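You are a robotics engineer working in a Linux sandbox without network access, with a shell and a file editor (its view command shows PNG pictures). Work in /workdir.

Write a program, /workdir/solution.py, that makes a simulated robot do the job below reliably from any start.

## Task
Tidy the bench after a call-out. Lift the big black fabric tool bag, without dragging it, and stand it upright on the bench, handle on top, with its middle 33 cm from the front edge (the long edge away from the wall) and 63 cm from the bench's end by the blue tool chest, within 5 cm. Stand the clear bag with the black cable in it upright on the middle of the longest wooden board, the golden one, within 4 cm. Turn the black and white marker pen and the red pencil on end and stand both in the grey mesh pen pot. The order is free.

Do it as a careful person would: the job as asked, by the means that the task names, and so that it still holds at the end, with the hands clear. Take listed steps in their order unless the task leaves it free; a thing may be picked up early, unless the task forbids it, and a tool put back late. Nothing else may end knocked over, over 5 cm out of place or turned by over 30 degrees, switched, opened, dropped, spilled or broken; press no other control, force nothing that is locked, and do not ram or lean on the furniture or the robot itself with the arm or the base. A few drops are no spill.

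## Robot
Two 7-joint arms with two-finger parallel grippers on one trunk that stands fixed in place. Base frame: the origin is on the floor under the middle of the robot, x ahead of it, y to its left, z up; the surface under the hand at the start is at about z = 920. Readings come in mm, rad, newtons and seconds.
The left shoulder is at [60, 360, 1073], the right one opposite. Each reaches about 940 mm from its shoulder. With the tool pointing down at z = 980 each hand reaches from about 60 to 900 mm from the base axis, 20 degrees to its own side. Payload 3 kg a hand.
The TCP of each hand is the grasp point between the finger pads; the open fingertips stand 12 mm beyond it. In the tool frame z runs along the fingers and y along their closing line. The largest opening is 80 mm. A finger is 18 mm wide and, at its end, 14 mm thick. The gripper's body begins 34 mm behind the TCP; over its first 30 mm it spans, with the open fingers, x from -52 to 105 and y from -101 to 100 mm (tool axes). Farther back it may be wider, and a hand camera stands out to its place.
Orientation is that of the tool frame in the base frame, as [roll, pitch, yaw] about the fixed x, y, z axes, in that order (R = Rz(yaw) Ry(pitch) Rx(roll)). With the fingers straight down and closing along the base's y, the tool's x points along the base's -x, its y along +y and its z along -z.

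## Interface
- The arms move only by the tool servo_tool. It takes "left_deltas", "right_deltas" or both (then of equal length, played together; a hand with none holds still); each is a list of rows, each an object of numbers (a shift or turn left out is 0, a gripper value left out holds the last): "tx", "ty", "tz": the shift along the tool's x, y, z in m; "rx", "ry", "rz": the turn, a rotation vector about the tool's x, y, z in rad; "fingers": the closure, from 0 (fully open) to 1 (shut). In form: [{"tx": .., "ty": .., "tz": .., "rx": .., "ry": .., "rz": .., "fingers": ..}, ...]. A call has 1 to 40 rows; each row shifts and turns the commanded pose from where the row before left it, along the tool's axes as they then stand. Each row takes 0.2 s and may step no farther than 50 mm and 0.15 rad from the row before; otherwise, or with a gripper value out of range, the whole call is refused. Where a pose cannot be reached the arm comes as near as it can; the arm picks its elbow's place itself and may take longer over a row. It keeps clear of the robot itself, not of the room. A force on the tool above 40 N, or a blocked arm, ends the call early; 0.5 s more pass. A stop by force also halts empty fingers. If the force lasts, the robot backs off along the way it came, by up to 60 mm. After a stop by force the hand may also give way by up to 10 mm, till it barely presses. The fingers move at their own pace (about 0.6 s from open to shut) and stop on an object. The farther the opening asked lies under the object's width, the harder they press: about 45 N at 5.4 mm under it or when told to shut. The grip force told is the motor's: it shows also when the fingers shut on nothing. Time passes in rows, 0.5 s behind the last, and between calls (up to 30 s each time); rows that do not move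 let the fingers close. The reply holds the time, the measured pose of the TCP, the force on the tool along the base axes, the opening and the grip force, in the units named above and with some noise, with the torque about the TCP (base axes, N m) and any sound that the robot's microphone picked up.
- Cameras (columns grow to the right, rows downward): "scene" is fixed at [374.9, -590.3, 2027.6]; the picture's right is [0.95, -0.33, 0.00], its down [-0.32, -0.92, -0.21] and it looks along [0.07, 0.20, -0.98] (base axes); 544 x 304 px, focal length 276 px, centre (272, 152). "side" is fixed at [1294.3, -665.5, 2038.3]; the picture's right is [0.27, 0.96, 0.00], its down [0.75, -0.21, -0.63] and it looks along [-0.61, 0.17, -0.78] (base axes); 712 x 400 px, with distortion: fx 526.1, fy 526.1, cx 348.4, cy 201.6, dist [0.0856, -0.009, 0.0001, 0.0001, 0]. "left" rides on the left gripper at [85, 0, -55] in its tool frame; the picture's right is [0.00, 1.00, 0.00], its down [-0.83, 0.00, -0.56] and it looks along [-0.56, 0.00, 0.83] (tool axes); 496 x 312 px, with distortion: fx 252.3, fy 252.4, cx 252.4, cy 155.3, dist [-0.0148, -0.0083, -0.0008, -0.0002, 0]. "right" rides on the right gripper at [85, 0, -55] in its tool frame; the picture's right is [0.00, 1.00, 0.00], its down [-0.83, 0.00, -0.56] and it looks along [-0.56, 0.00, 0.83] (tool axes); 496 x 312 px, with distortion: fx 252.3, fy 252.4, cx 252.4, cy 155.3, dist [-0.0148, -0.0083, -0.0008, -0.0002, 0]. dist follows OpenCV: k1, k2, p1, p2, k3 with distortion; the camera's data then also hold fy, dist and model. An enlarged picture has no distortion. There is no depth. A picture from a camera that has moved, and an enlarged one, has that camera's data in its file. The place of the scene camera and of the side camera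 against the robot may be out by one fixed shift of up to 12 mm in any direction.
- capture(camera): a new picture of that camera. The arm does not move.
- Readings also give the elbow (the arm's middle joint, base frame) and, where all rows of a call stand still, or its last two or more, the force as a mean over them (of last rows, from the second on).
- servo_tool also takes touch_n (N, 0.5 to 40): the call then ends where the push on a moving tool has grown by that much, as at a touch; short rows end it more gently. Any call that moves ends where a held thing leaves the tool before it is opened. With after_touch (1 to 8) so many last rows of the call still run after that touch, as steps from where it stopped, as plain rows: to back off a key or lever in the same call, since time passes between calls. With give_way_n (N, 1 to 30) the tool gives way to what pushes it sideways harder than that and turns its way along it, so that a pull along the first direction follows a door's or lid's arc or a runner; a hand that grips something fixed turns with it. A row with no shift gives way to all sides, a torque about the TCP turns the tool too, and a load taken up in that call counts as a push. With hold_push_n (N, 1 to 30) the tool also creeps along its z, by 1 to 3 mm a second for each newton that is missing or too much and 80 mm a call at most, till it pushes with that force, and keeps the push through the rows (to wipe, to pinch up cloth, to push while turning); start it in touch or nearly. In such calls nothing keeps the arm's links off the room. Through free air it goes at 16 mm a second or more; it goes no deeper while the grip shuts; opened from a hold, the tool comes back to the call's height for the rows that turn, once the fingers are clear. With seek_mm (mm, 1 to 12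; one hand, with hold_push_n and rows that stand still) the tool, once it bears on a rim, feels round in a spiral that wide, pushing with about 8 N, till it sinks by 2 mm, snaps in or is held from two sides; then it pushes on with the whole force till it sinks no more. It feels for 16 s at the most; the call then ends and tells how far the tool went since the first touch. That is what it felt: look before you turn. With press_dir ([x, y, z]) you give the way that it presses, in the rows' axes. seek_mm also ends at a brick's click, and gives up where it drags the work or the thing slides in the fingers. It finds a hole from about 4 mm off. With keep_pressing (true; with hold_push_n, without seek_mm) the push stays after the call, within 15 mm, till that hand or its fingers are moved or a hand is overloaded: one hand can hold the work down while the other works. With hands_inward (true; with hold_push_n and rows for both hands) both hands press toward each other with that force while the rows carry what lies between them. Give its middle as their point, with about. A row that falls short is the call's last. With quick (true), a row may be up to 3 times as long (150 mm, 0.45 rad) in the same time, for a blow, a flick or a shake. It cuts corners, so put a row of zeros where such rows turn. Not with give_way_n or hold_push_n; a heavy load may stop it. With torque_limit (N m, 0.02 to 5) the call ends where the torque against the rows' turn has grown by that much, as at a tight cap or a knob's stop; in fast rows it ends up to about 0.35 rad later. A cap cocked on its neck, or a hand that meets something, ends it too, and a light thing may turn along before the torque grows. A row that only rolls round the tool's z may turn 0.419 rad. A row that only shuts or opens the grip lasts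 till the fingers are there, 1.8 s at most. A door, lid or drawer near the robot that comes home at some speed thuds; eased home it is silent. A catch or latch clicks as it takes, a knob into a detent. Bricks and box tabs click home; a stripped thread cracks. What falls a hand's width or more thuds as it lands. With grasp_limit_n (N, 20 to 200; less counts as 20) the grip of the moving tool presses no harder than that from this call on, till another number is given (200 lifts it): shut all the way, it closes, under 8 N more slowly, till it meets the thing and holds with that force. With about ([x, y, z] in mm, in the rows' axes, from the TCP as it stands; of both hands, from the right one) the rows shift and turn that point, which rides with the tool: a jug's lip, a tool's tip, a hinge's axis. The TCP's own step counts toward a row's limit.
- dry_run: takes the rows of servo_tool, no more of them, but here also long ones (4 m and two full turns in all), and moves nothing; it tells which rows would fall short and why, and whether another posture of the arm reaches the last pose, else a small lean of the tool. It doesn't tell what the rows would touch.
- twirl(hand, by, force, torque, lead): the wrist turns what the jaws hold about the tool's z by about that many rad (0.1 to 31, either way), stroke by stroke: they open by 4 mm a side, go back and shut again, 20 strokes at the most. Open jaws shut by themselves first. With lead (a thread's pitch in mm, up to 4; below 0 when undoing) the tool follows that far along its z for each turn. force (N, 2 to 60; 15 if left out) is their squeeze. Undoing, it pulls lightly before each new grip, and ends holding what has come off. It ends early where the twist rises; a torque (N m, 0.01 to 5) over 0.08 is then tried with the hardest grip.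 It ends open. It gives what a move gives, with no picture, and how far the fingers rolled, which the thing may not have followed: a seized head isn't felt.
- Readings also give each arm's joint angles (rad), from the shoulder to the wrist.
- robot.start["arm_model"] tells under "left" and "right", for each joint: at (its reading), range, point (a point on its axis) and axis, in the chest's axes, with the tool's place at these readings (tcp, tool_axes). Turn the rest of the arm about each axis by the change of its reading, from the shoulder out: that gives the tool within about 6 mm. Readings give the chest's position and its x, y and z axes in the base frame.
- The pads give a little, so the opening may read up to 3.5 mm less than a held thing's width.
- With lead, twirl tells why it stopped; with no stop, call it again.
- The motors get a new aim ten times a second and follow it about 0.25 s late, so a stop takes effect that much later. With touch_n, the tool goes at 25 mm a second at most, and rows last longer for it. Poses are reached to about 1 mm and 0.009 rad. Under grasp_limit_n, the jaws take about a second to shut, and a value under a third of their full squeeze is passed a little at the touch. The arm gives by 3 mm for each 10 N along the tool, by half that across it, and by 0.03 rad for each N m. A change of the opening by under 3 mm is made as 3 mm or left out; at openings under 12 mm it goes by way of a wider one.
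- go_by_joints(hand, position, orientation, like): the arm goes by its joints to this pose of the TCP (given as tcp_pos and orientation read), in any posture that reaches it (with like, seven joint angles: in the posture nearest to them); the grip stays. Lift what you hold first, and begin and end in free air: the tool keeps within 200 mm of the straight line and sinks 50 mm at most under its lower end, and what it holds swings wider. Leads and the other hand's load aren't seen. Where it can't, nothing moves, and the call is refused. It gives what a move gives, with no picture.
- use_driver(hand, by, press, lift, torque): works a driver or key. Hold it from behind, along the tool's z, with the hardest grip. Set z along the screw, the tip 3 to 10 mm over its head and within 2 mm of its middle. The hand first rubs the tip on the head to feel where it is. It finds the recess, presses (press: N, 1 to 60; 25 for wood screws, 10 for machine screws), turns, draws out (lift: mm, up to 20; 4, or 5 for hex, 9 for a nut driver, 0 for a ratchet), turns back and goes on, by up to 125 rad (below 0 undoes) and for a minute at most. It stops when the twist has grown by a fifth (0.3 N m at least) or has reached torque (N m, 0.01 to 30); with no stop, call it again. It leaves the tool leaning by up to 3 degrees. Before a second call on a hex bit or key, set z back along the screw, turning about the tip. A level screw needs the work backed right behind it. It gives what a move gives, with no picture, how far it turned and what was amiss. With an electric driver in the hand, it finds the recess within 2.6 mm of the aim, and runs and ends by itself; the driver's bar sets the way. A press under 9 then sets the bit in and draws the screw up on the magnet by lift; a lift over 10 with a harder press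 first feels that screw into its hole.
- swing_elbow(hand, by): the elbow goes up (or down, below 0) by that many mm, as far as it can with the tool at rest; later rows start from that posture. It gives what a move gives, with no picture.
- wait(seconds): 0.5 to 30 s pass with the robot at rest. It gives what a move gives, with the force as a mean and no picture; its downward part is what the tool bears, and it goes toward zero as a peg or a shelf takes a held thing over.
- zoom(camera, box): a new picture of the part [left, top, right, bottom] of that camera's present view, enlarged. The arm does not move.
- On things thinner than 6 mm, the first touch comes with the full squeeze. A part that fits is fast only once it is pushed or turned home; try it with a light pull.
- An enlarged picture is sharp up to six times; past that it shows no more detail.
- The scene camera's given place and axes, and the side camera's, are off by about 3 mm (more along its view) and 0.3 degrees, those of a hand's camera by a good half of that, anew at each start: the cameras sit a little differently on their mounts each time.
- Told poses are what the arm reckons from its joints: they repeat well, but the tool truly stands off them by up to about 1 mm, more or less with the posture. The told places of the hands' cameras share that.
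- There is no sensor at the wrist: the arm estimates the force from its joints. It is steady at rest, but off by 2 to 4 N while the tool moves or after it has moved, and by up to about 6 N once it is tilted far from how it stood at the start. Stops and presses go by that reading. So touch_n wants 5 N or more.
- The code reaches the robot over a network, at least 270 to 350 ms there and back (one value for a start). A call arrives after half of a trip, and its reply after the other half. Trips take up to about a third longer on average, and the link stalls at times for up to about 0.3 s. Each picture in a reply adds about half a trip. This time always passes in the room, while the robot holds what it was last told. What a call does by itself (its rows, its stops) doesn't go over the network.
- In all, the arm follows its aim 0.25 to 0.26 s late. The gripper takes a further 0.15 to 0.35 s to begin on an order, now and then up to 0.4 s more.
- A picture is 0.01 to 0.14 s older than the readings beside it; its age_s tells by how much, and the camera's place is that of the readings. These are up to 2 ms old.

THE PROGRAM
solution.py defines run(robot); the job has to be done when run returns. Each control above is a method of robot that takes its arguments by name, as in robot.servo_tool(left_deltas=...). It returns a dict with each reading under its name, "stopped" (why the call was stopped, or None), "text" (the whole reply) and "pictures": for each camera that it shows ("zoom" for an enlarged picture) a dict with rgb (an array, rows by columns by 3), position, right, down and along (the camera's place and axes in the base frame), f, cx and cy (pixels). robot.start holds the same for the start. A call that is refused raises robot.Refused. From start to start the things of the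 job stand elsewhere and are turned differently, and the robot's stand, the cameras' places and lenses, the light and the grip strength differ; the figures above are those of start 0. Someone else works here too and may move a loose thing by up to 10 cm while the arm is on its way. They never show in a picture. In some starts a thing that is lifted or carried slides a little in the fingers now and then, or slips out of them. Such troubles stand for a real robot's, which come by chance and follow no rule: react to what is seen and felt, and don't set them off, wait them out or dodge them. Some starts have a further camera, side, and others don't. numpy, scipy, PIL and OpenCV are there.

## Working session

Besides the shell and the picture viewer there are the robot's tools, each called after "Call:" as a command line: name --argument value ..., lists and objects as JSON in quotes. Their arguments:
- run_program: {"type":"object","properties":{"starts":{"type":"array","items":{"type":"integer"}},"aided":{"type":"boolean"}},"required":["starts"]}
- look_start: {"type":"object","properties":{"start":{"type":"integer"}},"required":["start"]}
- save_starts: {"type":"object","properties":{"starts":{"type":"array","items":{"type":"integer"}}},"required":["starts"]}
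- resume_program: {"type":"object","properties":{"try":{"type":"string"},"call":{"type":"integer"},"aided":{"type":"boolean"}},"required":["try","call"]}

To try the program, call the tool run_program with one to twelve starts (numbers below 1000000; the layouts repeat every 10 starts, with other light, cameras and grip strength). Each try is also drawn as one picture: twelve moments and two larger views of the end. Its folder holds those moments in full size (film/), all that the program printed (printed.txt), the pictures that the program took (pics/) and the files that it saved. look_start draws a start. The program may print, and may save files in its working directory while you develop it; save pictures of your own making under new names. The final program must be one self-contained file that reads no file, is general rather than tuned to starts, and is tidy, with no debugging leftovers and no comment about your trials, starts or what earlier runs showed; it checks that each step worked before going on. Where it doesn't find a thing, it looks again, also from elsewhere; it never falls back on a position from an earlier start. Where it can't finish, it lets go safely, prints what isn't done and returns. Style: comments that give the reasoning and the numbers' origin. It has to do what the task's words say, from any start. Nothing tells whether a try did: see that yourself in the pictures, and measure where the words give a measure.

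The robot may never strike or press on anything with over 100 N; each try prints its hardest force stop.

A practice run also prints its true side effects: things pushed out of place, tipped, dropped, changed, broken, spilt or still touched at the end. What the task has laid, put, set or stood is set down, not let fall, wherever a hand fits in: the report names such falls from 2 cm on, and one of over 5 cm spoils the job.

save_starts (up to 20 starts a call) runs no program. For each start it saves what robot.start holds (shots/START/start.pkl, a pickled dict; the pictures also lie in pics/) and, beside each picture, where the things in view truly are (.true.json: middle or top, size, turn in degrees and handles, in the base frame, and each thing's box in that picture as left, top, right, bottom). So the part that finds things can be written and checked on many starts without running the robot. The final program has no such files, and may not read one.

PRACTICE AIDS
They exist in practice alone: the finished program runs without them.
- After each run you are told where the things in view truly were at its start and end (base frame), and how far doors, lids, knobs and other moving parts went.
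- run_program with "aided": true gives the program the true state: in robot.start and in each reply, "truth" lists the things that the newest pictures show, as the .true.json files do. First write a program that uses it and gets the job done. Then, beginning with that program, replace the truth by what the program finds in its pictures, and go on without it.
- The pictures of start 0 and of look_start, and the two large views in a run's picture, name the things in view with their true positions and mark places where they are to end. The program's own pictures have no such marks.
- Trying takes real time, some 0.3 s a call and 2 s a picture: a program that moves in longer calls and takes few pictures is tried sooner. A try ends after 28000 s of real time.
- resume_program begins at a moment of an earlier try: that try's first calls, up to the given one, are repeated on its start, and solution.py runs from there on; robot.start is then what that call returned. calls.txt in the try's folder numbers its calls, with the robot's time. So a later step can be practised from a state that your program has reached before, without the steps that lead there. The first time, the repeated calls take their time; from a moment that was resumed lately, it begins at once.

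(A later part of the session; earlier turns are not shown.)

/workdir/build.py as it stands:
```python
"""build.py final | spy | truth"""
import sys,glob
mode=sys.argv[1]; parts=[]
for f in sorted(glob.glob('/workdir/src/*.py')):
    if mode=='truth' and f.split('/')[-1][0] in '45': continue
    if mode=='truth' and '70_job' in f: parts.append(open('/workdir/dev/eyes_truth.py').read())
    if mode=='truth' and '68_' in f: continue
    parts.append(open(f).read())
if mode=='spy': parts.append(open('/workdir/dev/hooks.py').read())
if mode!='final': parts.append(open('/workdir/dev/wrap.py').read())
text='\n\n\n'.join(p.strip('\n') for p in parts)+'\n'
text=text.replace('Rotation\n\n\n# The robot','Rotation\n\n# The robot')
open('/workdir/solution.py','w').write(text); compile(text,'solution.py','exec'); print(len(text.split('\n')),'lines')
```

```bash
cd /workdir; sed -n 1240,1846p solution.py | head -c 29500
```

```text
        for side in (75, -75):
            frames = pen_stand_path(name, layout.places["pot"], grasp, yaw, spot, side)
            if clearance(carried(frames[2], balls[:, :3]), balls[:, 3], pot[:1]) > 2:
                options.append((max(14 - room, 0) / 30, frames, None))
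    # The hand is meant to come near the pot's rim, so the pot counts as lower when plans are rated.
    for block in pot:
        block.top -= 18
    return body.plans(hand, options, layout.blocks(without=[name, "pot"], floor=50) + pot, PEN_OPENING[name])


def pen_plans(body, layout, name):
    """Plans for picking up a pen, each with a grasp that also lets that hand stand it in the pot."""
    lying = layout.places[name]
    options = []
    # The pencil is long enough to be held farther from its end.
    for end, (cost, slant, side), farther in product((0, 1), PEN_GRASPS, (0, 25) if name == "pencil" else (0,)):
        grasp = pen_grasp(name, np.radians(slant), side, farther)
        options.append((cost + farther / 200, pen_pick_path(lying, end, grasp), (end, grasp, None)))
    picks = [plan for hand in HANDS for plan in
             body.plans(hand, options, layout.blocks(without=[name], floor=-22), PEN_OPENING[name])]
    plans, stands = [], {}
    for plan in sorted(picks, key=lambda plan: -plan.merit):
        key = plan.hand, plan.detail[1].tobytes()
        if key not in stands:
            if len(stands) >= 3 and any(plan.merit < better.merit + 0.1 for better in plans):
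                continue
            stands[key] = pen_stand_plans(body, layout, name, plan.hand, plan.detail[1])
        merits = [stand.merit - 0.03 * np.linalg.norm(stand.first - plan.last) for stand in stands[key]]
        if merits:
            plan.merit -= max(0.9 - max(merits), 0)
            plans.append(plan)
    return plans


def pen_shift_goals(body, layout, name):
    """Free places near a lying pen, the roomiest first."""
    lying, (length, radius) = layout.places[name], PENS[name]
    others = [block for block in layout.blocks(without=[name]) if block.top > BENCH_Z]
    outline, lifted = box_points((length / 2, radius), [0]), shifted(lying.frame, PEN_LIFT * UP)
    needed = min(swept_room([lifted], outline, others) - 3, 10)
    goals = []
    for shift, turn in product(grid((180, 180), 60).reshape(-1, 3), np.radians([0, 45, -45, 90, -90])):
        goal = Place(level(lying.foot + shift) + BENCH_Z * UP, lying.yaw + turn)
        points = carried(goal.frame, outline)
        depths = layout.bench.depth(points)
        if (40 < depths.min() and depths.max() < CLUTTER_FROM_FRONT - 40 and clearance(points, 0.0, others) > 30
                and swept_room([lifted, shifted(goal.frame, PEN_LIFT * UP)], outline, others) > needed):
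            # What counts is the room at the height of the hand's body.
            room = float(clearance(points + 110 * UP, 0.0, others + [arm.column for arm in body.arms.values()]))
            goals.append((np.linalg.norm(shift) / 1000 + abs(turn) / 15 - min(room, 180) / 300, goal))
    return [goal for _, goal in sorted(goals, key=lambda pair: pair[0])]


def pen_shift_plans(body, layout, name):
    """Plans for taking a pen anywhere along its length, and laying it where it can then be taken by its end."""
    options, to_middle = [], PENS[name][0] / 2 - PEN_OVERHANG[name]
    for goal in pen_shift_goals(body, layout, name)[:24:3]:
        merit = best_merit(pen_plans(body, layout.supposing(**{name: goal}), name))
        if merit < 0.3:
            continue
        for end, slant, side, farther in product((0, 1), (0, 20, 40), (1, -1), (0, to_middle / 2, to_middle)):
            grasp = pen_grasp(name, np.radians(slant), side, farther)
            path = pen_pick_path(layout.places[name], end, grasp) + pen_pick_path(goal, end, grasp)
            # It counts for 0.7 less than the plan that it makes room for, since the pen is handled twice.
            options.append((0.7 + (1 - merit) + 0.1 * (side < 0), path, (end, grasp, goal)))
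    return best_of_hands(body, lambda hand: options, layout.blocks(without=[name], floor=-22), PEN_OPENING[name])


def camera_pose(target, side, tilt, distance, spin=0.0):
    """The tool's frame when its camera looks at the target from the bearing side, tilt off the vertical.

    With no spin the fingers point as steeply down as they can; spin turns the picture about its middle.
    """
    along = -np.cos(tilt) * UP - np.sin(tilt) * heading(side)
    down = np.sin(tilt) * UP - np.cos(tilt) * heading(side)
    frame = pose(np.zeros(3), np.cos(CAMERA_SLANT) * along - np.sin(CAMERA_SLANT) * down, -along)
    frame = turned(frame, along, spin, np.zeros(3))
    return shifted(frame, target - distance * along - frame[:3, :3] @ CAMERA_IN_TOOL)


def view_plans(body, layout, name, target, sides, tilt, distance):
    """Plans for looking at the named thing from one of these sides; flatter and from farther off if need be."""
    hiding = [block for block in layout.blocks(without=[name]) if block.top > BENCH_Z + 50]
    options = []
    for side, (flatter, farther) in product(sides, ((0, 1), (-0.25, 1), (0.2, 1.3), (0.4, 1.7))):
        sight = np.cos(tilt + flatter) * UP + np.sin(tilt + flatter) * heading(side)
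        # What stands in the line of sight, before the thing or behind it, takes away from its outline.
        line = target + np.linspace((BENCH_Z - target[2]) / sight[2], distance, 20)[:, None] * sight
        cost = max(60 - clearance(line, 0.0, hiding), 0) / 200 + abs(flatter) / 2 + (farther - 1) / 2
        options += [(cost + abs(spin) / 15, [camera_pose(target, side, tilt + flatter, distance * farther, spin)], side)
                    for spin in np.radians([0, 60, -60, 120, -120, 180])]
    plans = best_of_hands(body, lambda hand: options, layout.blocks(floor=BAG_HEIGHT), FULL_OPENING)
    # The arm that is out is preferred, for a change of arms takes time.
    return [replace(plan, merit=plan.merit - 0.1 * (plan.hand in body.parked)) for plan in plans]


def fan_plans(body, hand, outward):
    """Plans for an overview from 530 mm above the bench, turned outward from straight ahead by this angle."""
    yaw = outward if hand == "left" else -outward
    target = level(body.arms[hand].shoulder) + 560 * heading(yaw) + BENCH_Z * UP
    options = [(0.0, [camera_pose(target, yaw + np.pi, np.radians(24), 580)], None)]
    return body.plans(hand, options, [], FULL_OPENING)


class Eyes:
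    """Finds the bench and the things on it, and keeps the layout up to date."""

    def __init__(self, body, layout):
        self.body, self.layout = body, layout
        self.cameras = list(body.robot.start["pictures"])
        self.overview = []      # views of all the bench; they are dropped when something has moved

    def picture(self, camera):
        picture = self.body.robot.capture(camera=camera)["pictures"][camera]
        return View(picture, self.body.opening(camera) if camera in HANDS else None)

    def unhidden(self, name, views):
        """The views without what the other tall things take up in them."""
        hulls = []
        for other, place in self.layout.places.items():
            if other != name and other in ("bag", "pouch", "pot"):
                corners = LOOKS[other].corners
                hulls.append(carried(place.frame, corners + 0.15 * (corners - corners.mean(0))))
        return [view.without(hulls) for view in views]

    def look_at(self, name, target, count, tilt, distance, sides=np.radians(np.arange(0, 360, 30))):
        """Up to count views of the target, from sides that lie well apart."""
        views = []
        while len(views) < count:
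            plan = self.body.begin(
                lambda: view_plans(self.body, self.layout, name, target, sides, np.radians(tilt), distance))
            if plan is None:
                break
            views.append(self.picture(plan.hand))
            sides = [side for side in sides if abs(wrap(side - plan.detail)) > 1.0]
        return views

    def survey(self):
        """Takes a new overview: by all cameras while the arms are parked, and then a fan of views by each hand."""
        for hand in sorted(HANDS, key=lambda hand: -abs(self.body.frame(hand)[1, 3])):
            self.body.parking[hand] = fan_plans(self.body, hand, np.radians(75))[0].first
            self.body.park(hand)
        self.overview = [self.picture(camera) for camera in self.cameras]
        for hand, outward in product(HANDS, np.radians([25, -25])):
            if self.body.begin(lambda: fan_plans(self.body, hand, outward)):
                self.overview.append(self.picture(hand))

    def sweep(self):
        """Adds views from right above the work area to the overview, for what hides behind the bag."""
        for from_end, from_front in product((450, 750, 1050, 1350), (150, 500)):
            self.overview += self.look_at(None, self.layout.bench.point(from_front, from_end), 1, 15, 480)

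    def find_bench(self):
        """Measures the front edge and the end. The bag is the thing to start from: big, and black on the wood."""
        self.survey()
        in_reach = Block(np.array([620.0, 0.0, BENCH_Z]), 0.0, (500, 1100), BENCH_Z + BAG_HEIGHT)
        for bag in search(LOOKS["bag"], self.overview, in_reach):
            self.layout.places["bag"] = bag
            bench, agreed = front_edge(self.unhidden(None, self.overview), bag.foot)
            if agreed > 0.2:
                break
        else:
            raise Trouble("the bench's front edge is not to be seen")
        for looks in range(4):
            bench, agreed = bench_end([view for view in self.unhidden(None, self.overview) if view.on_hand], bench)
            if agreed > 0.4 and looks:
                self.layout.bench = bench
                return
            # A close look at the corner; where none was seen, farther and farther to the left.
            from_end = 60 if agreed > 0.4 else -bench.corner @ bench.along - 500 - 300 * looks
            self.overview += self.look_at(None, bench.point(150, from_end), 1, 25, 520, [bearing(bench.along)])
        raise Trouble("the bench's end is not to be seen")

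    def examine(self, name, guess, extra=0):
        """Looks closely at the guess; if the thing is there, it goes into the layout, and the views are returned."""
        look = LOOKS[name]
        count, tilt, distance = look.close
        middle = guess.foot + look.corners[:, 2].max() / 2 * UP
        views = self.look_at(name, middle, count + extra, tilt, distance)
        if self.overview:
            self.overview += views
        views = self.unhidden(name, views)
        for fit in search(look, views, guess.surroundings)[:1] if views else []:
            ground = self.layout.ground(name, fit.foot)
            if ground[2] != fit.foot[2]:
                fit = best_turn(look, Place(ground, fit.yaw), views)
            if name == "pouch":
                fit = upright_or_leaning(fit, views)
            if fit.score >= look.enough:
                self.layout.put(name, fit)
                return views
        return None

    def find(self, name):
        """Places a thing by close looks: where it was last, or else at the likeliest places in ever more views."""
        if name in self.layout.places:
            # It may have been moved between two of the views, so a second set is taken.
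            for extra in (0, 1):
                views = self.examine(name, self.layout.places[name], extra)
                if views:
                    return views
            del self.layout.places[name]
            self.overview = []
        for more_views in (None if self.overview else self.survey, self.sweep):
            if more_views:
                more_views()
            for guess in search(LOOKS[name], self.unhidden(name, self.overview), self.layout.bench.work_area):
                views = self.examine(name, guess)
                if views:
                    return views
        self.overview = []
        raise NoWay(f"the {name} is not to be seen")

    def find_in_pot(self, name):
        """Returns whether this pen stands in the pot, and if so, notes how."""
        views = self.find("pot")
        pot, enough = self.layout.places["pot"], 0.6 * LOOKS[name].enough
        ends, agreed = pen_in_pot(name, pot, views)
        if agreed < enough:
            # It may point right at the camera, so it is looked for from lower down, too.
            views = self.look_at("pot", pot.foot + POT_HEIGHT * UP, 3, 45, 350)
            ends, agreed = pen_in_pot(name, pot, self.unhidden("pot", views))
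        self.layout.potted.pop(name, None)
        if agreed >= enough:
            self.layout.potted[name] = ends
        return agreed >= enough

    def locate(self, name):
        """Brings a thing's entry in the layout up to date. A pen may lie on the bench or stand in the pot."""
        if name in self.layout.potted and self.find_in_pot(name):
            return
        try:
            self.find(name)
        except NoWay:
            if name not in PENS or not self.find_in_pot(name):
                raise

    def glance(self, hand, name):
        """Where one picture shows a thing, at or near its known place; None if it does not show it."""
        look, last = LOOKS[name], self.layout.places[name]
        held = [centre + side * radius * way for *centre, radius in self.body.load[hand]
                for side, way in product((1, -1), np.eye(3))]
        view = self.picture(hand).without([carried(self.body.frame(hand), held)] if held else [])
        views = self.unhidden(name, [view])
        seen = refined(look, last, views, 4)
        # Someone else may have moved it by up to 100 mm.
        for other in search(look, views, last.surroundings):
            if 12 < gap(other.foot, last.foot) < 125 and other.score > max(seen.score + 0.04, look.enough):
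                seen = other
        # The hand hides a part of it, so less is asked of a thing that is where it was.
        return seen if seen.score >= 0.7 * look.enough else None


class Job:
    """The four steps. Each is checked afterwards, and may be tried again from whatever state it has left."""

    def __init__(self, robot):
        self.layout = Layout()
        self.body = Body(robot, self.layout)
        self.eyes = Eyes(self.body, self.layout)
        self.unsure = set(LOOKS)        # the things that have to be looked at before their places are used
        self.least_merit = 0.3          # poorer plans wait for the second round, in case another step makes room
        self.board_doubted = False

    # ---- what the steps share

    def make_sure(self, *names):
        for name in names:
            if name in self.unsure:
                self.eyes.locate(name)
                self.unsure.discard(name)

    def begin(self, name, planner):
        """Takes a hand to the start of the planner's best plan."""
        plan = self.body.begin(planner)
        if plan is None:
            raise NoWay(f"no way to handle the {name} was found")
        self.body.tried.append(plan)
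        self.body.glide(plan.hand, plan.frames[:1])
        return plan

    def good(self, plans):
        return [plan for plan in plans if plan.merit >= self.least_merit]

    def last_look(self, hand, name):
        """Checks that nobody has moved a thing since it was placed, and returns its place as seen now."""
        known, seen = self.layout.places[name], self.eyes.glance(hand, name)
        if seen is None or gap(seen.foot, known.foot) > 12 or abs(wrap(seen.yaw - known.yaw)) > 0.25:
            raise Trouble(f"the {name} is no longer where it was seen")
        return seen

    def take(self, hand, name, least, most, opening=0, force=60):
        """Shuts the fingers, and checks by their opening that they have the right thing."""
        width = self.body.grip(hand, opening, grasp_limit_n=force)
        if not least < width < most:
            raise Trouble(f"the fingers shut to {width:.0f} mm, which is not the {name}")
        self.body.holding = hand
        return width

    def release(self, hand, opening, away):
        """Opens the fingers and draws them off towards the frame away, without taking anything along."""
        body = self.body
        body.holding, body.load[hand] = None, np.empty((0, 4))
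        body.grip(hand, opening)
        for _ in range(5):
            start = body.frame(hand)
            if not body.feel(hand, [shifted(start, 35 * unit((away - start)[:3, 3]))], step=5, touch_n=8):
                body.feel(hand, [away], step=12)
                return
            # Something has caught on a finger: go back, give way to the side, and open wider.
            body.feel(hand, [shifted(start, 6 * unit(level(body.force(hand)) + 1e-6))], step=3)
            body.grip(hand, min(body.opening(hand) + 12, FULL_OPENING))
        raise Caught(f"the {hand} hand is caught")

    # ---- the tool bag

    def move_bag(self):
        body = self.body
        self.make_sure("bag")
        plan = self.begin("bag", lambda: self.good(bag_plans(body, self.layout)))
        hand, (hover, hold, *lifting, midway, over, _, standing, away) = plan.hand, plan.frames
        body.grip(hand, BAG_OPENING)
        self.last_look(hand, "bag")
        tare = body.force(hand)
        try:
            body.glide(hand, [shifted(hold, -35 * hold[:3, 2])], step=10, touch_n=10)
            body.glide(hand, [hold], step=4, touch_n=10)
            self.take(hand, "bag's handle", HANDLE_THICKNESS - 5, HANDLE_THICKNESS + 5)
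            body.glide(hand, lifting, step=4, turn=0.03)
            weight = body.weigh(hand) + tare[2]
            if abs(weight - BAG_WEIGHT) > 9:
                raise Trouble(f"the hand bears {weight:.0f} N, which is not the hanging bag")
            body.glide(hand, [midway, over], step=8, turn=0.04)
            self.layout.places["bag"] = plan.detail
        finally:
            with suppress(Trouble):
                if body.holding and body.force(hand)[2] - tare[2] < -12:
                    self.stand_bag(hand, np.linalg.inv(lifting[-1]) @ hold, tare)
            frame = body.frame(hand)
            self.release(hand, BAG_OPENING + 10, shifted(frame, -70 * frame[:3, 2]))

    def stand_bag(self, hand, untipping, tare):
        """Sets the hanging bag down: on to its low edge, and then over on that edge till it stands flat.

        untipping turns the tool from how it carries the bag to how it holds it standing. The bag is soft,
        so the way is felt: the hand keeps half of the weight, and yields to the side.
        """
        body = self.body
        standing = body.frame(hand) @ untipping
        out = unit(level(standing[:3, 1])) * np.sign(body.frame(hand)[2, 1])
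        # A slide in the fingers feels like a touch, too; but then the hand still bears all the weight.
        for _ in range(3):
            body.feel(hand, [shifted(body.frame(hand), -(BAG_CLEARANCE + 25) * UP)], step=1.4, touch_n=5)
            if tare[2] - body.force(hand)[2] < BAG_WEIGHT - 3:
                break
        touched = body.frame(hand)[:3, 3]
        for _ in range(16):
            frame, force = body.frame(hand), body.force(hand) - tare
            height = frame[2, 3] - BENCH_Z
            flat = height < HANDLE[2] + 2 or (height < HANDLE[2] + 14 and force @ out < -4.5)
            if flat or (frame[:3, 3] - touched) @ out > 100:
                break
            # The handle goes round the edge, which is 295 mm from it.
            ahead = unit(height * out - np.sqrt(max(295 ** 2 - height ** 2, 90 ** 2)) * UP)
            step = (8 * ahead + np.clip(0.2 * (force[2] + BAG_WEIGHT / 2), -3, 3) * UP
                    + np.clip(0.5 * force @ out, -3, 3) * out)
            frame[:3, :3] = between(frame, standing, np.inf, 0.03)[0][:3, :3]
            step[2] = max(step[2], HANDLE[2] + 1 - height)
            if body.feel(hand, [shifted(frame, step)], step=4):
                break
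        for _ in range(6):
            force = body.force(hand) - tare
            if -force[2] < 3 and abs(force @ out) < 4:
                break
            body.feel(hand, [shifted(body.frame(hand), 0.2 * force[2] * UP + 0.3 * (force @ out) * out)], step=2)

    # ---- the pouch

    def take_pouch(self, hand, least):
        """Takes the wedge gently. The fingers stop just under its thickness, or they might shoot it out."""
        width = self.take(hand, "pouch", least, FULL_OPENING - 2, opening=least - POUCH_SQUEEZE, force=20)
        return self.body.grip(hand, width - POUCH_SQUEEZE)

    def move_pouch(self):
        body, layout = self.body, self.layout
        self.make_sure("board", "pouch")
        plan = self.begin("pouch", lambda: self.good(pouch_plans(body, layout)))
        hand, grasp, (_, near, hold, lifted, midway, over, _, _) = plan.hand, plan.detail, plan.frames

        def place_below():
            held = body.frame(hand) @ np.linalg.inv(grasp)
            return Place(layout.ground("pouch", held[:3, 3]), bearing(held[:3, 0]))

        def slide():
            """How far it has slid down in the fingers, told by the wedge's taper. The hand rises by as much."""
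            return max(width - body.opening(hand), 0) / POUCH_TAPER

        self.last_look(hand, "pouch")
        escape = []     # after trouble, the way to where it can be stood
        try:
            body.glide(hand, [near], step=12, touch_n=8)
            self.last_look(hand, "pouch")
            body.glide(hand, [hold], step=4, touch_n=6)
            width = self.take_pouch(hand, POUCH_TOP + 5)
            for leg in pouch_legs(layout, [lifted, midway, over], grasp):
                if slide() > POUCH_CLEARANCE / 2:
                    raise Trouble("the pouch is sliding out of the fingers")
                escape = [body.frame(hand)]
                body.glide(hand, shifted(leg, slide() * UP), step=10, turn=0.06)
                escape = []
            layout.places["pouch"] = place_below()
            # The pouch hides much of the board, so this glance may be mistaken, and is heeded only once.
            board = None if self.board_doubted else self.eyes.glance(hand, "board")
            if board and gap(board.foot, layout.places["board"].foot) > 30:
                self.board_doubted, escape = True, [midway, lifted]
                raise Trouble("the board is no longer where it was seen")
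        finally:
            with suppress(Trouble):
                if escape and not body.holding and not pouch_footing(layout, place_below().foot)[1]:
                    # If it has not dropped all the way, it rests on an edge, and would topple if it were let go.
                    self.take_pouch(hand, width - POUCH_TAPER * (BOARD_HEIGHT + 3))
                    reached = np.argmin([gap(frame[:3, 3], body.frame(hand)[:3, 3]) for frame in leg])
                    escape = shifted(leg[reached:], slide() * UP)
                if body.holding:
                    body.feel(hand, escape, step=10, turn=0.06)
                    body.feel(hand, [shifted(place_below().frame @ grasp, -6 * UP)], step=1.5, touch_n=5)
            layout.places["pouch"], frame = place_below(), body.frame(hand)
            self.release(hand, FULL_OPENING, shifted(frame, -90 * frame[:3, 2]))

    # ---- the pens

    def pot_pen(self, name):
        """Picks up a pen and stands it in the pot; or, if it lies too awkwardly for that, lays it elsewhere."""
        body, layout = self.body, self.layout

        def planner():
            plans = pen_plans(body, layout, name)
            if self.least_merit < 0 and best_merit(plans) < 0:
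                plans += pen_shift_plans(body, layout, name)
            return self.good(plans)

        self.make_sure("pot", name)
        plan = self.begin(name, planner)
        hand, (end, grasp, elsewhere) = plan.hand, plan.detail
        lying, grasp = self.pick_pen(hand, name, end, grasp)
        picked = body.posture(hand)
        if elsewhere:
            self.lay_pen(hand, name, elsewhere, end, grasp)
            return
        try:
            self.stand_pen(hand, name, grasp)
        except Trouble:
            if body.holding:
                self.attempt(body.travel, hand, picked)
            self.lay_pen(hand, name, lying, end, grasp)
            raise

    def pick_pen(self, hand, name, end, grasp):
        """Takes a pen from above, looking twice on the way down; returns where it lay, and how it is held."""
        body, layout = self.body, self.layout
        body.grip(hand, PEN_OPENING[name])
        try:
            for height, step in ((35, 15), (0, 2.5)):
                lying = layout.places[name] = self.last_look(hand, name)
                _, hold, lifted = pen_pick_path(lying, end, grasp)
                body.feel(hand, [shifted(hold, height * UP)], step=step, touch_n=8)
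                if body.frame(hand)[2, 3] > hold[2, 3] + height + 3:
                    raise Trouble(f"the hand does not get down to the {name}")
            self.take(hand, name, *PEN_WIDTH[name])
            grasp = grasp @ np.linalg.inv(hold) @ body.frame(hand)
            body.glide(hand, [lifted], step=12)
        except Trouble:
            self.release(hand, PEN_OPENING[name], shifted(body.frame(hand), 120 * UP))
            raise
        del layout.places[name]
        return lying, grasp

    def lay_pen(self, hand, name, place, end, grasp):
        """Lays the pen down there, if it is still in the hand, and lets go."""
        body, layout = self.body, self.layout
        hover, hold, _ = pen_pick_path(place, end, grasp)
        with suppress(Trouble):
            if body.holding:
                body.feel(hand, [hover], step=12, turn=0.06)
                body.feel(hand, [shifted(hold, 35 * UP)], step=12, touch_n=8)
                body.feel(hand, [hold], step=2.5, touch_n=8)
        below = place.foot + body.frame(hand)[:3, 3] - hold[:3, 3]
        layout.places[name] = Place(layout.ground(name, below), place.yaw)
        self.release(hand, PEN_OPENING[name], shifted(body.frame(hand), 100 * UP))

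    def stand_pen(self, hand, name, grasp):
        """Stands the held pen in the pot."""
        body, layout = self.body, self.layout
        length, radius = PENS[name]
        doubted = False
        for _ in range(4):
            axis = carried(np.linalg.inv(grasp), np.linspace((-length / 2, 0, radius), (length / 2, 0, radius), 8))
            body.load[hand] = np.column_stack([axis, np.full(len(axis), radius + 5)])
            plan = self.begin(name, lambda: pen_stand_plans(body, layout, name, hand, grasp))
            known, pot = layout.places["pot"], self.eyes.glance(hand, "pot")
            if pot is None:
                raise Trouble("the pot is no longer where it was seen")
            layout.put("pot", pot)
            if gap(pot.foot, known.foot) > 15:
                continue
            look, above, inside, away, up = shifted(plan.frames, pot.foot - known.foot)
            # With the fingers 180 mm above the bench the camera has the pot in view once more.
            half_in = shifted(inside, (BENCH_Z + 180 - inside[2, 3]) * UP)
            body.glide(hand, [above], step=15, turn=0.07)
            stopped = body.feel(hand, [half_in], step=5, touch_n=6)
            seen = pot if doubted else self.eyes.glance(hand, "pot")
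            doubted = True
            if not stopped and seen and gap(seen.foot, pot.foot) < 20:
                body.feel(hand, [shifted(inside, 14 * UP)], step=5, touch_n=6)
                body.feel(hand, [shifted(inside, -10 * UP)], step=1.5, touch_n=5)
                if body.frame(hand)[2, 3] < inside[2, 3] + 18 and body.opening(hand) > PEN_WIDTH[name][0]:
                    layout.potted[name] = tuple(carried(body.frame(hand), axis[[-1, 0]]))
                    self.release(hand, PEN_OPENING[name], away)
                    body.feel(hand, [up])
                    return
            body.glide(hand, [above], step=10)
        raise Trouble(f"the {name} does not go into the pot")

    # ---- the whole job

    def undone(self):
        """What is left to do, going by the last looks."""
        places, bench = self.layout.places, self.layout.bench
        done = set(self.layout.potted) - self.unsure
        if "bag" not in self.unsure:
            if gap(places["bag"].foot, bench.point(BAG_FROM_FRONT, BAG_FROM_END)) < BAG_TOLERANCE - SIGHT_ERROR:
                done.add("bag")
        if not {"pouch", "board"} & self.unsure:
            if gap(places["pouch"].foot, places["board"].foot) < POUCH_TOLERANCE - SIGHT_ERROR:
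                done.add("pouch")
        return [name for name in ("bag", "pouch", *PENS) if name not in done]

    def order(self):
        """The bags go first, for they stand in the pens' way; but not if they would hem a pen in at their goals."""
        undone, bench, places = self.undone(), self.layout.bench, self.layout.places
        if self.unsure or not {"bag", "pouch"} & set(undone):
            return undone
        later = self.layout.supposing(bag=Place(bench.point(BAG_FROM_FRONT, BAG_FROM_END), bearing(bench.inward)),
                                      pouch=Place(places["board"].foot + BOARD_HEIGHT * UP))
        early = [name for name in undone if name in PENS and best_merit(pen_plans(self.body, self.layout, name))
                 > best_merit(pen_plans(self.body, later, name)) + 0.3]
        return sorted(undone, key=lambda name: name not in early)

    def attempt(self, action, *arguments):
        """Runs an action, and returns th
```

```bash
cd /workdir; sed -n 1240,1846p solution.py | tail -c +29501; cat dev/wrap.py
```

```text
e trouble that it met, if any."""
        try:
            action(*arguments)
        except Trouble as trouble:
            print(f"Trouble: {trouble}")
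            return trouble
        return None

    def look_over(self, *names):
        """Looks at these things anew."""
        self.unsure.update(names)
        for name in names:
            self.attempt(self.make_sure, name)

    def step(self, name):
        """Tries a step till the pictures show that it is done, four times at the most."""
        action = {"bag": self.move_bag, "pouch": self.move_pouch}.get(name, lambda: self.pot_pen(name))
        for _ in range(4):
            trouble = self.attempt(action)
            for hand in HANDS:
                if self.body.opening(hand) < FULL_OPENING - 4:
                    self.body.grip(hand, FULL_OPENING)
            if isinstance(trouble, NoWay):
                return
            self.eyes.overview = []
            self.look_over(*{"bag": ["bag"], "pouch": ["board", "pouch"]}.get(
                name, [name] if name in self.layout.potted else ["pot", name]))
            if name not in self.undone() or name in self.unsure:
                return

    def work(self):
        for _ in range(3):
            if not self.attempt(self.eyes.find_bench):
                break
        else:
            return
        self.look_over(*LOOKS)
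        for _ in range(3):
            for name in self.order():
                self.step(name)
            self.least_merit = -np.inf
            # A later step, or someone else, may have undone an earlier one.
            self.look_over("bag", "board", "pouch", *PENS)
            if not self.undone():
                break
        for hand in HANDS:
            self.attempt(self.body.park, hand)


def run(robot):
    job = Job(robot)
    try:
        job.work()
    except Caught as trouble:
        print(f"Stopped: {trouble}")
    undone = job.undone()
    print(f"Not done: {', '.join(undone)}" if undone else "All is done.")
import pickle, time, traceback, builtins
_LOG=[]
def print(*a,**k):
    line=' '.join(map(str,a)); _LOG.append(line)
    if not line.startswith('  '): builtins.print(line[:300] if 'Traceback' not in line else line[-400:])
_NAMES={'packed tool bag':'bag','bagged cable':'pouch','oak sign board':'board','pen pot':'pot','marker pen':'marker','pencil':'pencil'}
class Spy:
    """Dev only: logs truth changes and picture metadata."""
    def __init__(s, robot):
        s.r=robot; s.start=robot.start; s.Refused=robot.Refused; s.T={}; s.n=0; s.tag='start'; s.pics=[]; s.rd=robot.start; s.calls=[]; s.last={}; s.touch=False; s.rel={}
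        s.note(robot.start,'start')
    def note(s, rep, what):
        t=rep.get('truth') or []; t=t['things'] if isinstance(t,dict) else t
        for k in t: s.T[_NAMES.get(k['name'],k['name'])]=k
        if 'left_tcp_pos' in rep: s.rd=rep
        for n,k in s.T.items():
            if 'centre' not in k or n=='pine offcut': continue
            v=np.array(k['centre']); o=s.last.get(n)
            if o is not None and (np.linalg.norm(v-o[0])>4 or abs(k.get('tilt',0)-o[2])>4):
                d=min(np.linalg.norm(np.array(s.rd[h+'_tcp_pos'])-v) for h in HANDS)
                held=any(s.rd[h+'_gripper_force']>5 and s.rd[h+'_width']>2 and np.linalg.norm(np.array(s.rd[h+'_tcp_pos'])-v)<160 for h in HANDS)
                if not held and not (n=='bag' and d<140): print(f"  ~ call {s.n} {what}: {n} moved {np.round(v-o[0])} to {k['centre']} yaw {o[1]}->{k.get('yaw')} tilt {k.get('tilt')} hand dist {d:.0f} t={s.rd['t']}")
            for h in HANDS:
                tcp=np.array(s.rd[h+'_tcp_pos'])
                if 'left_tcp_pos' in rep and n in ('pouch','marker','pencil'):
                    if s.rd[h+'_gripper_force']>5 and s.rd[h+'_width']>2 and np.linalg.norm(tcp-v)<130 and n==('pouch' if s.rd[h+'_width']>40 else 'marker' if s.rd[h+'_width']>12 else 'pencil'):
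                        rel=Rotation.from_euler('xyz',s.rd[h+'_orientation']).inv().apply(v-tcp); o2=s.rel.get((h,n))
                        if o2 is not None and np.linalg.norm(rel-o2)>3.5: print(f"  ~ call {s.n} {n} in hand {o2.round()} -> {rel.round()} w {s.rd[h+'_width']}")
                        if o2 is None or np.linalg.norm(rel-o2)>3.5: s.rel[h,n]=rel
                    else: s.rel.pop((h,n),None)
            s.last[n]=(v,k.get('yaw'),k.get('tilt',0))
        rd={k:v for k,v in s.rd.items() if k not in('pictures','truth','text','arm_model')}
        s.calls.append((s.n,what,rep.get('stopped'),rd,dict(s.T)))
        for c,p in (rep.get('pictures') or {}).items():
            s.pics.append(dict(call=s.n,camera=c,tag=s.tag,meta={k:v for k,v in p.items() if k!='rgb'},png=cv2.imencode('.png',p['rgb'])[1],truth=dict(s.T),readings=rd))
        if rep.get('stopped') and not s.touch: print(f"  ! call {s.n} {what} stopped: {rep['stopped'][:110]}")
        elif rep.get('stopped') and 'held' in rep['stopped']: print(f"  ! call {s.n} {what} stopped: {rep['stopped'][:110]}")
        txt=s.text=rep.get('text','')
        for w in ('thud','sound','click','heard'):
            if w in txt.lower() and what!='start': print(f"  ! call {s.n} text:",[l for l in txt.split('\n') if w in l.lower()]); break
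    def __getattr__(s, name):
        f=getattr(s.r,name)
        def g(**kw):
            s.touch='touch_n' in kw
            try: rep=f(**kw)
            except s.Refused as e: print('  ! refused',name,e,kw if name=='go_by_joints' else ''); raise
            if name=='go_by_joints' and np.abs(np.array(rep[kw['hand']+'_joint angles'])-kw['like']).max()>0.45: print('  ! posture differs',np.round(kw['like'],2),rep[kw['hand']+'_joint angles'])
            s.n+=1; s.note(rep,name+(' '+kw['camera'] if 'camera' in kw else '')); return rep
        return g
_SPY=[]
_run=run
def run(robot):
    spy=Spy(robot); _SPY.append(spy); t0=time.time()
    try: _run(spy)
    except Exception: print(traceback.format_exc())
    finally:
        pickle.dump(dict(pics=spy.pics,calls=spy.calls,start={k:v for k,v in robot.start.items() if k not in('pictures',)}),open('log.pkl','wb'))
        T=spy.T; open('full.txt','w').write('\n'.join(_LOG)+'\n')
        if 'bench wing top' in T:
            b=T['bench wing top']; ex=heading(np.radians(b['yaw']+90)); g=np.array(b['top'])-155*ex
            print('END bag off',round(gap(T['bag']['centre'],g)),'tilt',T['bag']['tilt'],'| pouch off',round(gap(T['pouch']['centre'],T['board']['centre'])),'tilt',T['pouch']['tilt'],T['pouch']['foot_top_z'],
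                  *[f"| {n} off {gap(T[n]['centre'],T['pot']['centre']):.0f} tilt {T[n]['tilt']} z {T[n]['foot_top_z']}" for n in PENS],'| calls',spy.n,'pics',len(spy.pics),'t',spy.rd['t'],'real',round(time.time()-t0))
```

```bash
cd /workdir; python build.py spy
```

```text
1957 lines
```

Call:
run_program --starts '[50,51,52,53,54,55,56,57,58,59]' --aided true

```text
start 50: the program ran to its end; ended at 585 s after 245 calls; force stops 0; side effects: none; picture: runs/031_start50/film.png
truly, at the start (base frame, mm): packed tool bag middle [466.0, -315.0, 1042.0], turned -93.0 degrees; bench wing top top [670.0, -170.0, 920.0], turned -90.0 degrees; bagged cable middle [534.0, -598.0, 1020.0], turned -64.0 degrees; oak sign board middle [740.0, -480.0, 929.0], turned -90.0 degrees; marker pen middle [249.0, -724.0, 929.0], turned 84.0 degrees; pen pot middle [493.0, -765.0, 969.0], turned -50.0 degrees; pencil middle [267.0, -497.0, 924.0], turned -64.0 degrees; sponge middle [525.0, 65.0, 936.0]; bench brush middle [635.0, 90.0, 959.0], turned -88.0 degrees; rubber stamp middle [500.0, 175.0, 959.0], turned -78.0 degrees
truly, at the end (base frame, mm): packed tool bag middle [498.0, -189.0, 1042.0], turned -90.0 degrees; bench wing top top [670.0, -170.0, 920.0], turned -90.0 degrees; bagged cable middle [742.0, -477.0, 1038.0], turned -104.0 degrees; oak sign board middle [740.0, -480.0, 929.0], turned -90.0 degrees; marker pen middle [502.0, -777.0, 989.0], turned 118.0 degrees; pen pot middle [493.0, -765.0, 969.0], turned -50.0 degrees; pencil middle [510.0, -773.0, 997.0], turned -58.0 degrees
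truly, parts that move: letter c key slides from 0 (shut) to 2 (open) mm: -0 at the start, -0 to -0 on the way, -0 at the end
Trouble: it has slipped out of the fingers
All is done.
END bag off 25 tilt 0 | pouch off 4 tilt 0 [938.0, 1138.0] | marker off 15 tilt 68 z [923.0, 1055.0] | pencil off 19 tilt 90 z [924.0, 1071.0] | calls 245 pics 66 t 585.2 real 1042

start 51: the program ran to its end; ended at 888 s after 328 calls; force stops 0; side effects: none; picture: runs/031_start51/film.png
truly, at the start (base frame, mm): packed tool bag middle [496.0, 348.0, 1042.0], turned -93.0 degrees; bench wing top top [720.0, 480.0, 920.0], turned -90.0 degrees; bagged cable middle [621.0, 71.0, 1020.0], turned -178.0 degrees; oak sign board middle [790.0, 170.0, 929.0], turned -90.0 degrees; marker pen middle [405.0, -65.0, 929.0], turned -10.0 degrees; pen pot middle [443.0, 98.0, 969.0], turned -4.0 degrees; pencil middle [301.0, 418.0, 924.0], turned 72.0 degrees
truly, at the end (base frame, mm): packed tool bag middle [546.0, 465.0, 1042.0], turned -90.0 degrees; bench wing top top [720.0, 480.0, 920.0], turned -90.0 degrees; bagged cable middle [791.0, 167.0, 1038.0], turned -177.0 degrees; oak sign board middle [790.0, 170.0, 929.0], turned -90.0 degrees; marker pen middle [425.0, 94.0, 991.0], turned -156.0 degrees; pen pot middle [443.0, 98.0, 969.0], turned -4.0 degrees; pencil middle [431.0, 108.0, 995.0], turned -24.0 degrees
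truly, parts that move: letter c key slides from 0 (shut) to 2 (open) mm: -0 at the start, -0 to -0 on the way, -0 at the end; letter f key slides from 0 (shut) to 2 (open) mm: -0 at the start, -0 to -0 on the way, -0 at the end; laptop lid turns from 0 (shut) to 135 (open) degrees: 115.1 at the start, 115.1 to 115.1 on the way, 115.1 at the end; escape key slides from 0 (shut) to 2 (open) mm: -0 at the start, -0 to -0 on the way, -0 at the end; letter p key slides from 0 (shut) to 2 (open) mm: -0 at the start, -0 to -0 on the way, -0 at the end; left arrow key slides from 0 (shut) to 2 (open) mm: -0 at the start, -0 to -0 on the way, -0 at the end; enter key slides from 0 (shut) to 2 (open) mm: -0 at the start, -0 to -0 on the way, -0 at the end
Trouble: it has slipped out of the fingers
Trouble: no way to handle the marker was found
All is done.
END bag off 24 tilt 0 | pouch off 3 tilt 0 [938.0, 1138.0] | marker off 18 tilt 105 z [923.0, 1059.0] | pencil off 16 tilt 63 z [922.0, 1068.0] | calls 328 pics 98 t 887.5 real 1425

start 52: the program ran to its end; ended at 592 s after 240 calls; force stops 0; side effects: none; picture: runs/031_start52/film.png
truly, at the start (base frame, mm): packed tool bag middle [489.0, 489.0, 1042.0], turned -45.0 degrees; bench wing top top [523.0, 778.0, 920.0], turned -45.0 degrees; bagged cable middle [615.0, 311.0, 1020.0], turned -82.0 degrees; oak sign board middle [792.0, 608.0, 929.0], turned -45.0 degrees; marker pen middle [526.0, 173.0, 929.0], turned -61.0 degrees; pen pot middle [694.0, 157.0, 969.0], turned 106.0 degrees; pencil middle [395.0, 294.0, 924.0], turned -82.0 degrees
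truly, at the end (base frame, mm): packed tool bag middle [410.0, 647.0, 1042.0], turned -45.0 degrees; bench wing top top [523.0, 778.0, 920.0], turned -45.0 degrees; bagged cable middle [790.0, 607.0, 1038.0], turned -3.0 degrees; oak sign board middle [792.0, 608.0, 929.0], turned -45.0 degrees; marker pen middle [711.0, 164.0, 990.0], turned -156.0 degrees; pen pot middle [694.0, 157.0, 969.0], turned 106.0 degrees; pencil middle [704.0, 174.0, 997.0], turned 28.0 degrees
truly, parts that move: spray bottle trigger turns from 0 (shut) to 20 (open) degrees: -0 at the start, -0 to -0 on the way, -0 at the end
All is done.
END bag off 22 tilt 0 | pouch off 2 tilt 0 [938.0, 1138.0] | marker off 18 tilt 72 z [923.0, 1058.0] | pencil off 20 tilt 58 z [923.0, 1071.0] | calls 240 pics 61 t 591.4 real 1039

start 53: the program ran to its end; ended at 708 s after 268 calls; force stops 1, the hardest at 40 N; side effects: none; picture: runs/031_start53/film.png
truly, at the start (base frame, mm): packed tool bag middle [633.0, 506.0, 1042.0], turned 179.0 degrees; bench wing top top [820.0, 680.0, 920.0], turned -90.0 degrees; bagged cable middle [700.0, 294.0, 1020.0], turned 179.0 degrees; oak sign board middle [890.0, 370.0, 929.0], turned -90.0 degrees; marker pen middle [379.0, 126.0, 929.0], turned -143.0 degrees; pen pot middle [503.0, 193.0, 969.0], turned -90.0 degrees; pencil middle [365.0, 440.0, 924.0], turned 67.0 degrees
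truly, at the end (base frame, mm): packed tool bag middle [646.0, 649.0, 1042.0], turned 180.0 degrees; bench wing top top [820.0, 680.0, 920.0], turned -90.0 degrees; bagged cable middle [893.0, 373.0, 1038.0], turned -138.0 degrees; oak sign board middle [890.0, 370.0, 929.0], turned -90.0 degrees; marker pen middle [501.0, 177.0, 990.0], turned -89.0 degrees; pen pot middle [503.0, 193.0, 969.0], turned -90.0 degrees; pencil middle [503.0, 210.0, 996.0], turned -62.0 degrees
truly, parts that move: spray bottle trigger turns from 0 (shut) to 20 (open) degrees: -0 at the start, -0 to -0 on the way, -0 at the end
Trouble: stopped in row 27 (left hand): the force on the tool passed its limit at 40 N (the readings are from after the stop); the commanded pose is now the measured one
Trouble: it has slipped out of the fingers
All is done.
END bag off 36 tilt 0 | pouch off 4 tilt 0 [938.0, 1138.0] | marker off 16 tilt 68 z [923.0, 1056.0] | pencil off 17 tilt 61 z [922.0, 1070.0] | calls 268 pics 69 t 707.5 real 1187

start 54: the program ran to its end; ended at 676 s after 261 calls; force stops 0; side effects: none; picture: runs/031_start54/film.png
truly, at the start (base frame, mm): packed tool bag middle [626.0, 311.0, 1042.0], turned -86.0 degrees; bench wing top top [820.0, 480.0, 920.0], turned -90.0 degrees; bagged cable middle [549.0, -110.0, 1020.0], turned -3.0 degrees; oak sign board middle [806.0, 55.0, 929.0], turned -6.0 degrees; marker pen middle [386.0, -67.0, 929.0], turned -78.0 degrees; pen pot middle [456.0, 67.0, 969.0], turned -107.0 degrees; pencil middle [390.0, 238.0, 924.0], turned -124.0 degrees; sponge middle [675.0, 715.0, 936.0]
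truly, at the end (base frame, mm): packed tool bag middle [648.0, 465.0, 1042.0], turned -89.0 degrees; bench wing top top [820.0, 480.0, 920.0], turned -90.0 degrees; bagged cable middle [809.0, 56.0, 1038.0], turned -23.0 degrees; oak sign board middle [806.0, 55.0, 929.0], turned -6.0 degrees; marker pen middle [471.0, 59.0, 990.0], turned -11.0 degrees; pen pot middle [456.0, 67.0, 969.0], turned -107.0 degrees; pencil middle [475.0, 75.0, 997.0], turned 159.0 degrees
truly, parts that move: spray bottle trigger turns from 0 (shut) to 20 (open) degrees: -0 at the start, -0 to -0 on the way, -0 at the end
Trouble: the marker is no longer where it was seen
All is done.
END bag off 23 tilt 0 | pouch off 3 tilt 0 [938.0, 1138.0] | marker off 17 tilt 69 z [923.0, 1056.0] | pencil off 21 tilt 64 z [922.0, 1072.0] | calls 261 pics 66 t 675.8 real 1179

start 55: the program ran to its end; ended at 660 s after 264 calls; force stops 0; side effects: none; picture: runs/031_start55/film.png
truly, at the start (base frame, mm): packed tool bag middle [541.0, 50.0, 1042.0], turned -90.0 degrees; bench wing top top [770.0, 230.0, 920.0], turned -90.0 degrees; bagged cable middle [631.0, -308.0, 1020.0], turned 2.0 degrees; oak sign board middle [840.0, -80.0, 929.0], turned -90.0 degrees; marker pen middle [358.0, -84.0, 929.0], turned 67.0 degrees; pen pot middle [526.0, -169.0, 969.0], turned 142.0 degrees; pencil middle [371.0, 242.0, 924.0], turned 179.0 degrees
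truly, at the end (base frame, mm): packed tool bag middle [592.0, 211.0, 1042.0], turned -90.0 degrees; bench wing top top [770.0, 230.0, 920.0], turned -90.0 degrees; bagged cable middle [843.0, -79.0, 1038.0], turned -139.0 degrees; oak sign board middle [840.0, -80.0, 929.0], turned -90.0 degrees; marker pen middle [534.0, -185.0, 990.0], turned 110.0 degrees; pen pot middle [526.0, -169.0, 969.0], turned 142.0 degrees; pencil middle [539.0, -159.0, 996.0], turned 29.0 degrees
truly, parts that move: spray bottle trigger turns from 0 (shut) to 20 (open) degrees: -0 at the start, -0 to -0 on the way, -0 at the end
All is done.
END bag off 30 tilt 0 | pouch off 3 tilt 0 [938.0, 1138.0] | marker off 18 tilt 71 z [923.0, 1057.0] | pencil off 16 tilt 99 z [923.0, 1069.0] | calls 264 pics 65 t 659.6 real 1088

start 56: the program ran to its end; ended at 801 s after 308 calls; force stops 0; side effects: none; picture: runs/031_start56/film.png
truly, at the start (base frame, mm): packed tool bag middle [502.0, 155.0, 1042.0], turned -94.0 degrees; bench wing top top [720.0, 380.0, 920.0], turned -90.0 degrees; bagged cable middle [597.0, -109.0, 1020.0], turned -104.0 degrees; oak sign board middle [834.0, 100.0, 929.0], turned -85.0 degrees; marker pen middle [283.0, -219.0, 929.0], turned -22.0 degrees; pen pot middle [358.0, -103.0, 969.0], turned 146.0 degrees; pencil middle [307.0, 189.0, 924.0], turned 70.0 degrees; spare collet middle [710.0, -180.0, 929.0], turned -90.0 degrees; straight router bit middle [790.0, -175.0, 955.0], turned -90.0 degrees
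truly, at the end (base frame, mm): packed tool bag middle [544.0, 364.0, 1042.0], turned -90.0 degrees; bench wing top top [720.0, 380.0, 920.0], turned -90.0 degrees; bagged cable middle [804.0, -15.0, 1038.0], turned -54.0 degrees; oak sign board middle [834.0, 100.0, 929.0], turned -85.0 degrees; marker pen middle [373.0, -104.0, 990.0], turned -28.0 degrees; pen pot middle [358.0, -103.0, 969.0], turned 146.0 degrees; pencil middle [370.0, -116.0, 995.0], turned 160.0 degrees
truly, parts that move: spray bottle trigger turns from 0 (shut) to 20 (open) degrees: -0 at the start, -0 to -0 on the way, -0 at the end
Trouble: it has slipped out of the fingers
Trouble: no way to handle the pouch was found
Trouble: no way to handle the pouch was found
Trouble: no way to handle the pouch was found
Not done: pouch
END bag off 26 tilt 0 | pouch off 119 tilt 0 [938.0, 1138.0] | marker off 15 tilt 70 z [923.0, 1057.0] | pencil off 18 tilt 55 z [923.0, 1068.0] | calls 308 pics 84 t 800.8 real 1304

start 57: the program ran to its end; ended at 962 s after 412 calls; force stops 0; side effects: none; picture: runs/031_start57/film.png
truly, at the start (base frame, mm): packed tool bag middle [513.0, -290.0, 1042.0], turned -86.0 degrees; bench wing top top [670.0, -70.0, 920.0], turned -90.0 degrees; bagged cable middle [570.0, -584.0, 1020.0], turned -161.0 degrees; oak sign board middle [740.0, -380.0, 929.0], turned -90.0 degrees; marker pen middle [234.0, -655.0, 929.0], turned 7.0 degrees; pen pot middle [224.0, -559.0, 969.0], turned 155.0 degrees; pencil middle [308.0, -414.0, 924.0], turned -121.0 degrees; sponge middle [525.0, 165.0, 936.0]
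truly, at the end (base frame, mm): packed tool bag middle [559.0, -292.0, 1051.0], turned -85.0 degrees; bench wing top top [670.0, -70.0, 920.0], turned -90.0 degrees; bagged cable middle [570.0, -584.0, 1020.0], turned -161.0 degrees; oak sign board middle [745.0, -381.0, 929.0], turned -90.0 degrees; marker pen middle [223.0, -543.0, 990.0], turned 101.0 degrees; pen pot middle [224.0, -559.0, 969.0], turned 155.0 degrees; pencil middle [234.0, -544.0, 996.0], turned -93.0 degrees
truly, parts that move: spray bottle trigger turns from 0 (shut) to 20 (open) degrees: -0 at the start, -0 to -0 on the way, -0 at the end
Trouble: it has slipped out of the fingers
Trouble: the bag is no longer where it was seen
Trouble: the fingers shut to 0 mm, which is not the bag's handle
Trouble: the bag is no longer where it was seen
Trouble: no way to handle the pouch was found
Trouble: no way to handle the pencil was found
Trouble: stopped in row 3 (right hand): the force on the tool changed by as much as was asked; the commanded pose now lies on the row's line, as far along as the tool got
Trouble: the bag is no longer where it was seen
Trouble: stopped in row 4 (right hand): the force on the tool changed by as much as was asked; the commanded pose now lies on the row's line, as far along as the tool got
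Trouble: the bag is no longer where it was seen
Trouble: no way to handle the pouch was found
Trouble: the bag is no longer where it was seen
Trouble: the bag is no longer where it was seen
Trouble: stopped in row 3 (right hand): the force on the tool changed by as much as was asked; the commanded pose now lies on the row's line, as far along as the tool got
Trouble: stopped in row 4 (right hand): the force on the tool changed by as much as was asked; the commanded pose now lies on the row's line, as far along as the tool got
Trouble: no way to handle the pouch was found
Not done: bag, pouch
END bag off 226 tilt 5 | pouch off 268 tilt 0 [920.0, 1120.0] | marker off 16 tilt 72 z [922.0, 1058.0] | pencil off 18 tilt 60 z [922.0, 1070.0] | calls 412 pics 120 t 961.8 real 1642

start 58: the program ran to its end; ended at 673 s after 261 calls; force stops 0; side effects: none; picture: runs/031_start58/film.png
truly, at the start (base frame, mm): packed tool bag middle [647.0, 162.0, 1042.0], turned -94.0 degrees; bench wing top top [820.0, 280.0, 920.0], turned -90.0 degrees; bagged cable middle [595.0, -314.0, 1020.0], turned -129.0 degrees; oak sign board middle [890.0, -30.0, 929.0], turned -90.0 degrees; marker pen middle [406.0, -163.0, 929.0], turned 166.0 degrees; pen pot middle [583.0, -57.0, 969.0], turned 43.0 degrees; pencil middle [390.0, 307.0, 924.0], turned -129.0 degrees
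truly, at the end (base frame, mm): packed tool bag middle [648.0, 267.0, 1042.0], turned -90.0 degrees; bench wing top top [820.0, 280.0, 920.0], turned -90.0 degrees; bagged cable middle [877.0, -37.0, 1038.0], turned -129.0 degrees; oak sign board middle [890.0, -30.0, 929.0], turned -90.0 degrees; marker pen middle [586.0, -73.0, 990.0], turned -63.0 degrees; pen pot middle [583.0, -57.0, 969.0], turned 43.0 degrees; pencil middle [570.0, -47.0, 996.0], turned 160.0 degrees
truly, parts that move: spray bottle trigger turns from 0 (shut) to 20 (open) degrees: -0 at the start, -0 to -0 on the way, -0 at the end
All is done.
END bag off 21 tilt 0 | pouch off 15 tilt 0 [938.0, 1138.0] | marker off 16 tilt 69 z [923.0, 1056.0] | pencil off 16 tilt 77 z [923.0, 1070.0] | calls 261 pics 62 t 672.4 real 1157

start 59: the program ran to its end; ended at 972 s after 376 calls; force stops 0; side effects: none; picture: runs/031_start59/film.png
truly, at the start (base frame, mm): packed tool bag middle [508.0, 127.0, 1042.0], turned 87.0 degrees; bench wing top top [720.0, 280.0, 920.0], turned -90.0 degrees; bagged cable middle [607.0, -282.0, 1020.0], turned 119.0 degrees; oak sign board middle [778.0, -40.0, 929.0], turned -101.0 degrees; marker pen middle [275.0, -254.0, 929.0], turned 134.0 degrees; pen pot middle [414.0, -148.0, 969.0], turned 116.0 degrees; pencil middle [276.0, -6.0, 924.0], turned -58.0 degrees
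truly, at the end (base frame, mm): packed tool bag middle [549.0, 265.0, 1042.0], turned 89.0 degrees; bench wing top top [720.0, 280.0, 920.0], turned -90.0 degrees; bagged cable middle [785.0, -48.0, 1038.0], turned -167.0 degrees; oak sign board middle [778.0, -40.0, 929.0], turned -101.0 degrees; marker pen middle [424.0, -159.0, 989.0], turned 137.0 degrees; pen pot middle [414.0, -148.0, 969.0], turned 116.0 degrees; pencil middle [407.0, -131.0, 996.0], turned -32.0 degrees
truly, parts that move: letter c key slides from 0 (shut) to 2 (open) mm: -0 at the start, -0 to -0 on the way, -0 at the end; letter f key slides from 0 (shut) to 2 (open) mm: -0 at the start, -0 to -0 on the way, -0 at the end; spray bottle trigger turns from 0 (shut) to 20 (open) degrees: -0 at the start, -0 to -0 on the way, -0 at the end; escape key slides from 0 (shut) to 2 (open) mm: -0 at the start, -0 to -0 on the way, -0 at the end; left arrow key slides from 0 (shut) to 2 (open) mm: -0 at the start, -0 to -0 on the way, -0 at the end; down arrow key slides from 0 (shut) to 2 (open) mm: -0 at the start, -0 to -0 on the way, -0 at the end; right arrow key slides from 0 (shut) to 2 (open) mm: -0 at the start, -0 to -0 on the way, -0 at the end; laptop lid turns from 0 (shut) to 135 (open) degrees: 115.1 at the start, 115.1 to 115.1 on the way, 115.1 at the end
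Trouble: it has slipped out of the fingers
Trouble: it has slipped out of the fingers
Trouble: the marker is no longer where it was seen
All is done.
END bag off 22 tilt 0 | pouch off 11 tilt 0 [938.0, 1138.0] | marker off 15 tilt 68 z [923.0, 1055.0] | pencil off 18 tilt 93 z [923.0, 1070.0] | calls 373 pics 100 t 972.3 real 1499
```

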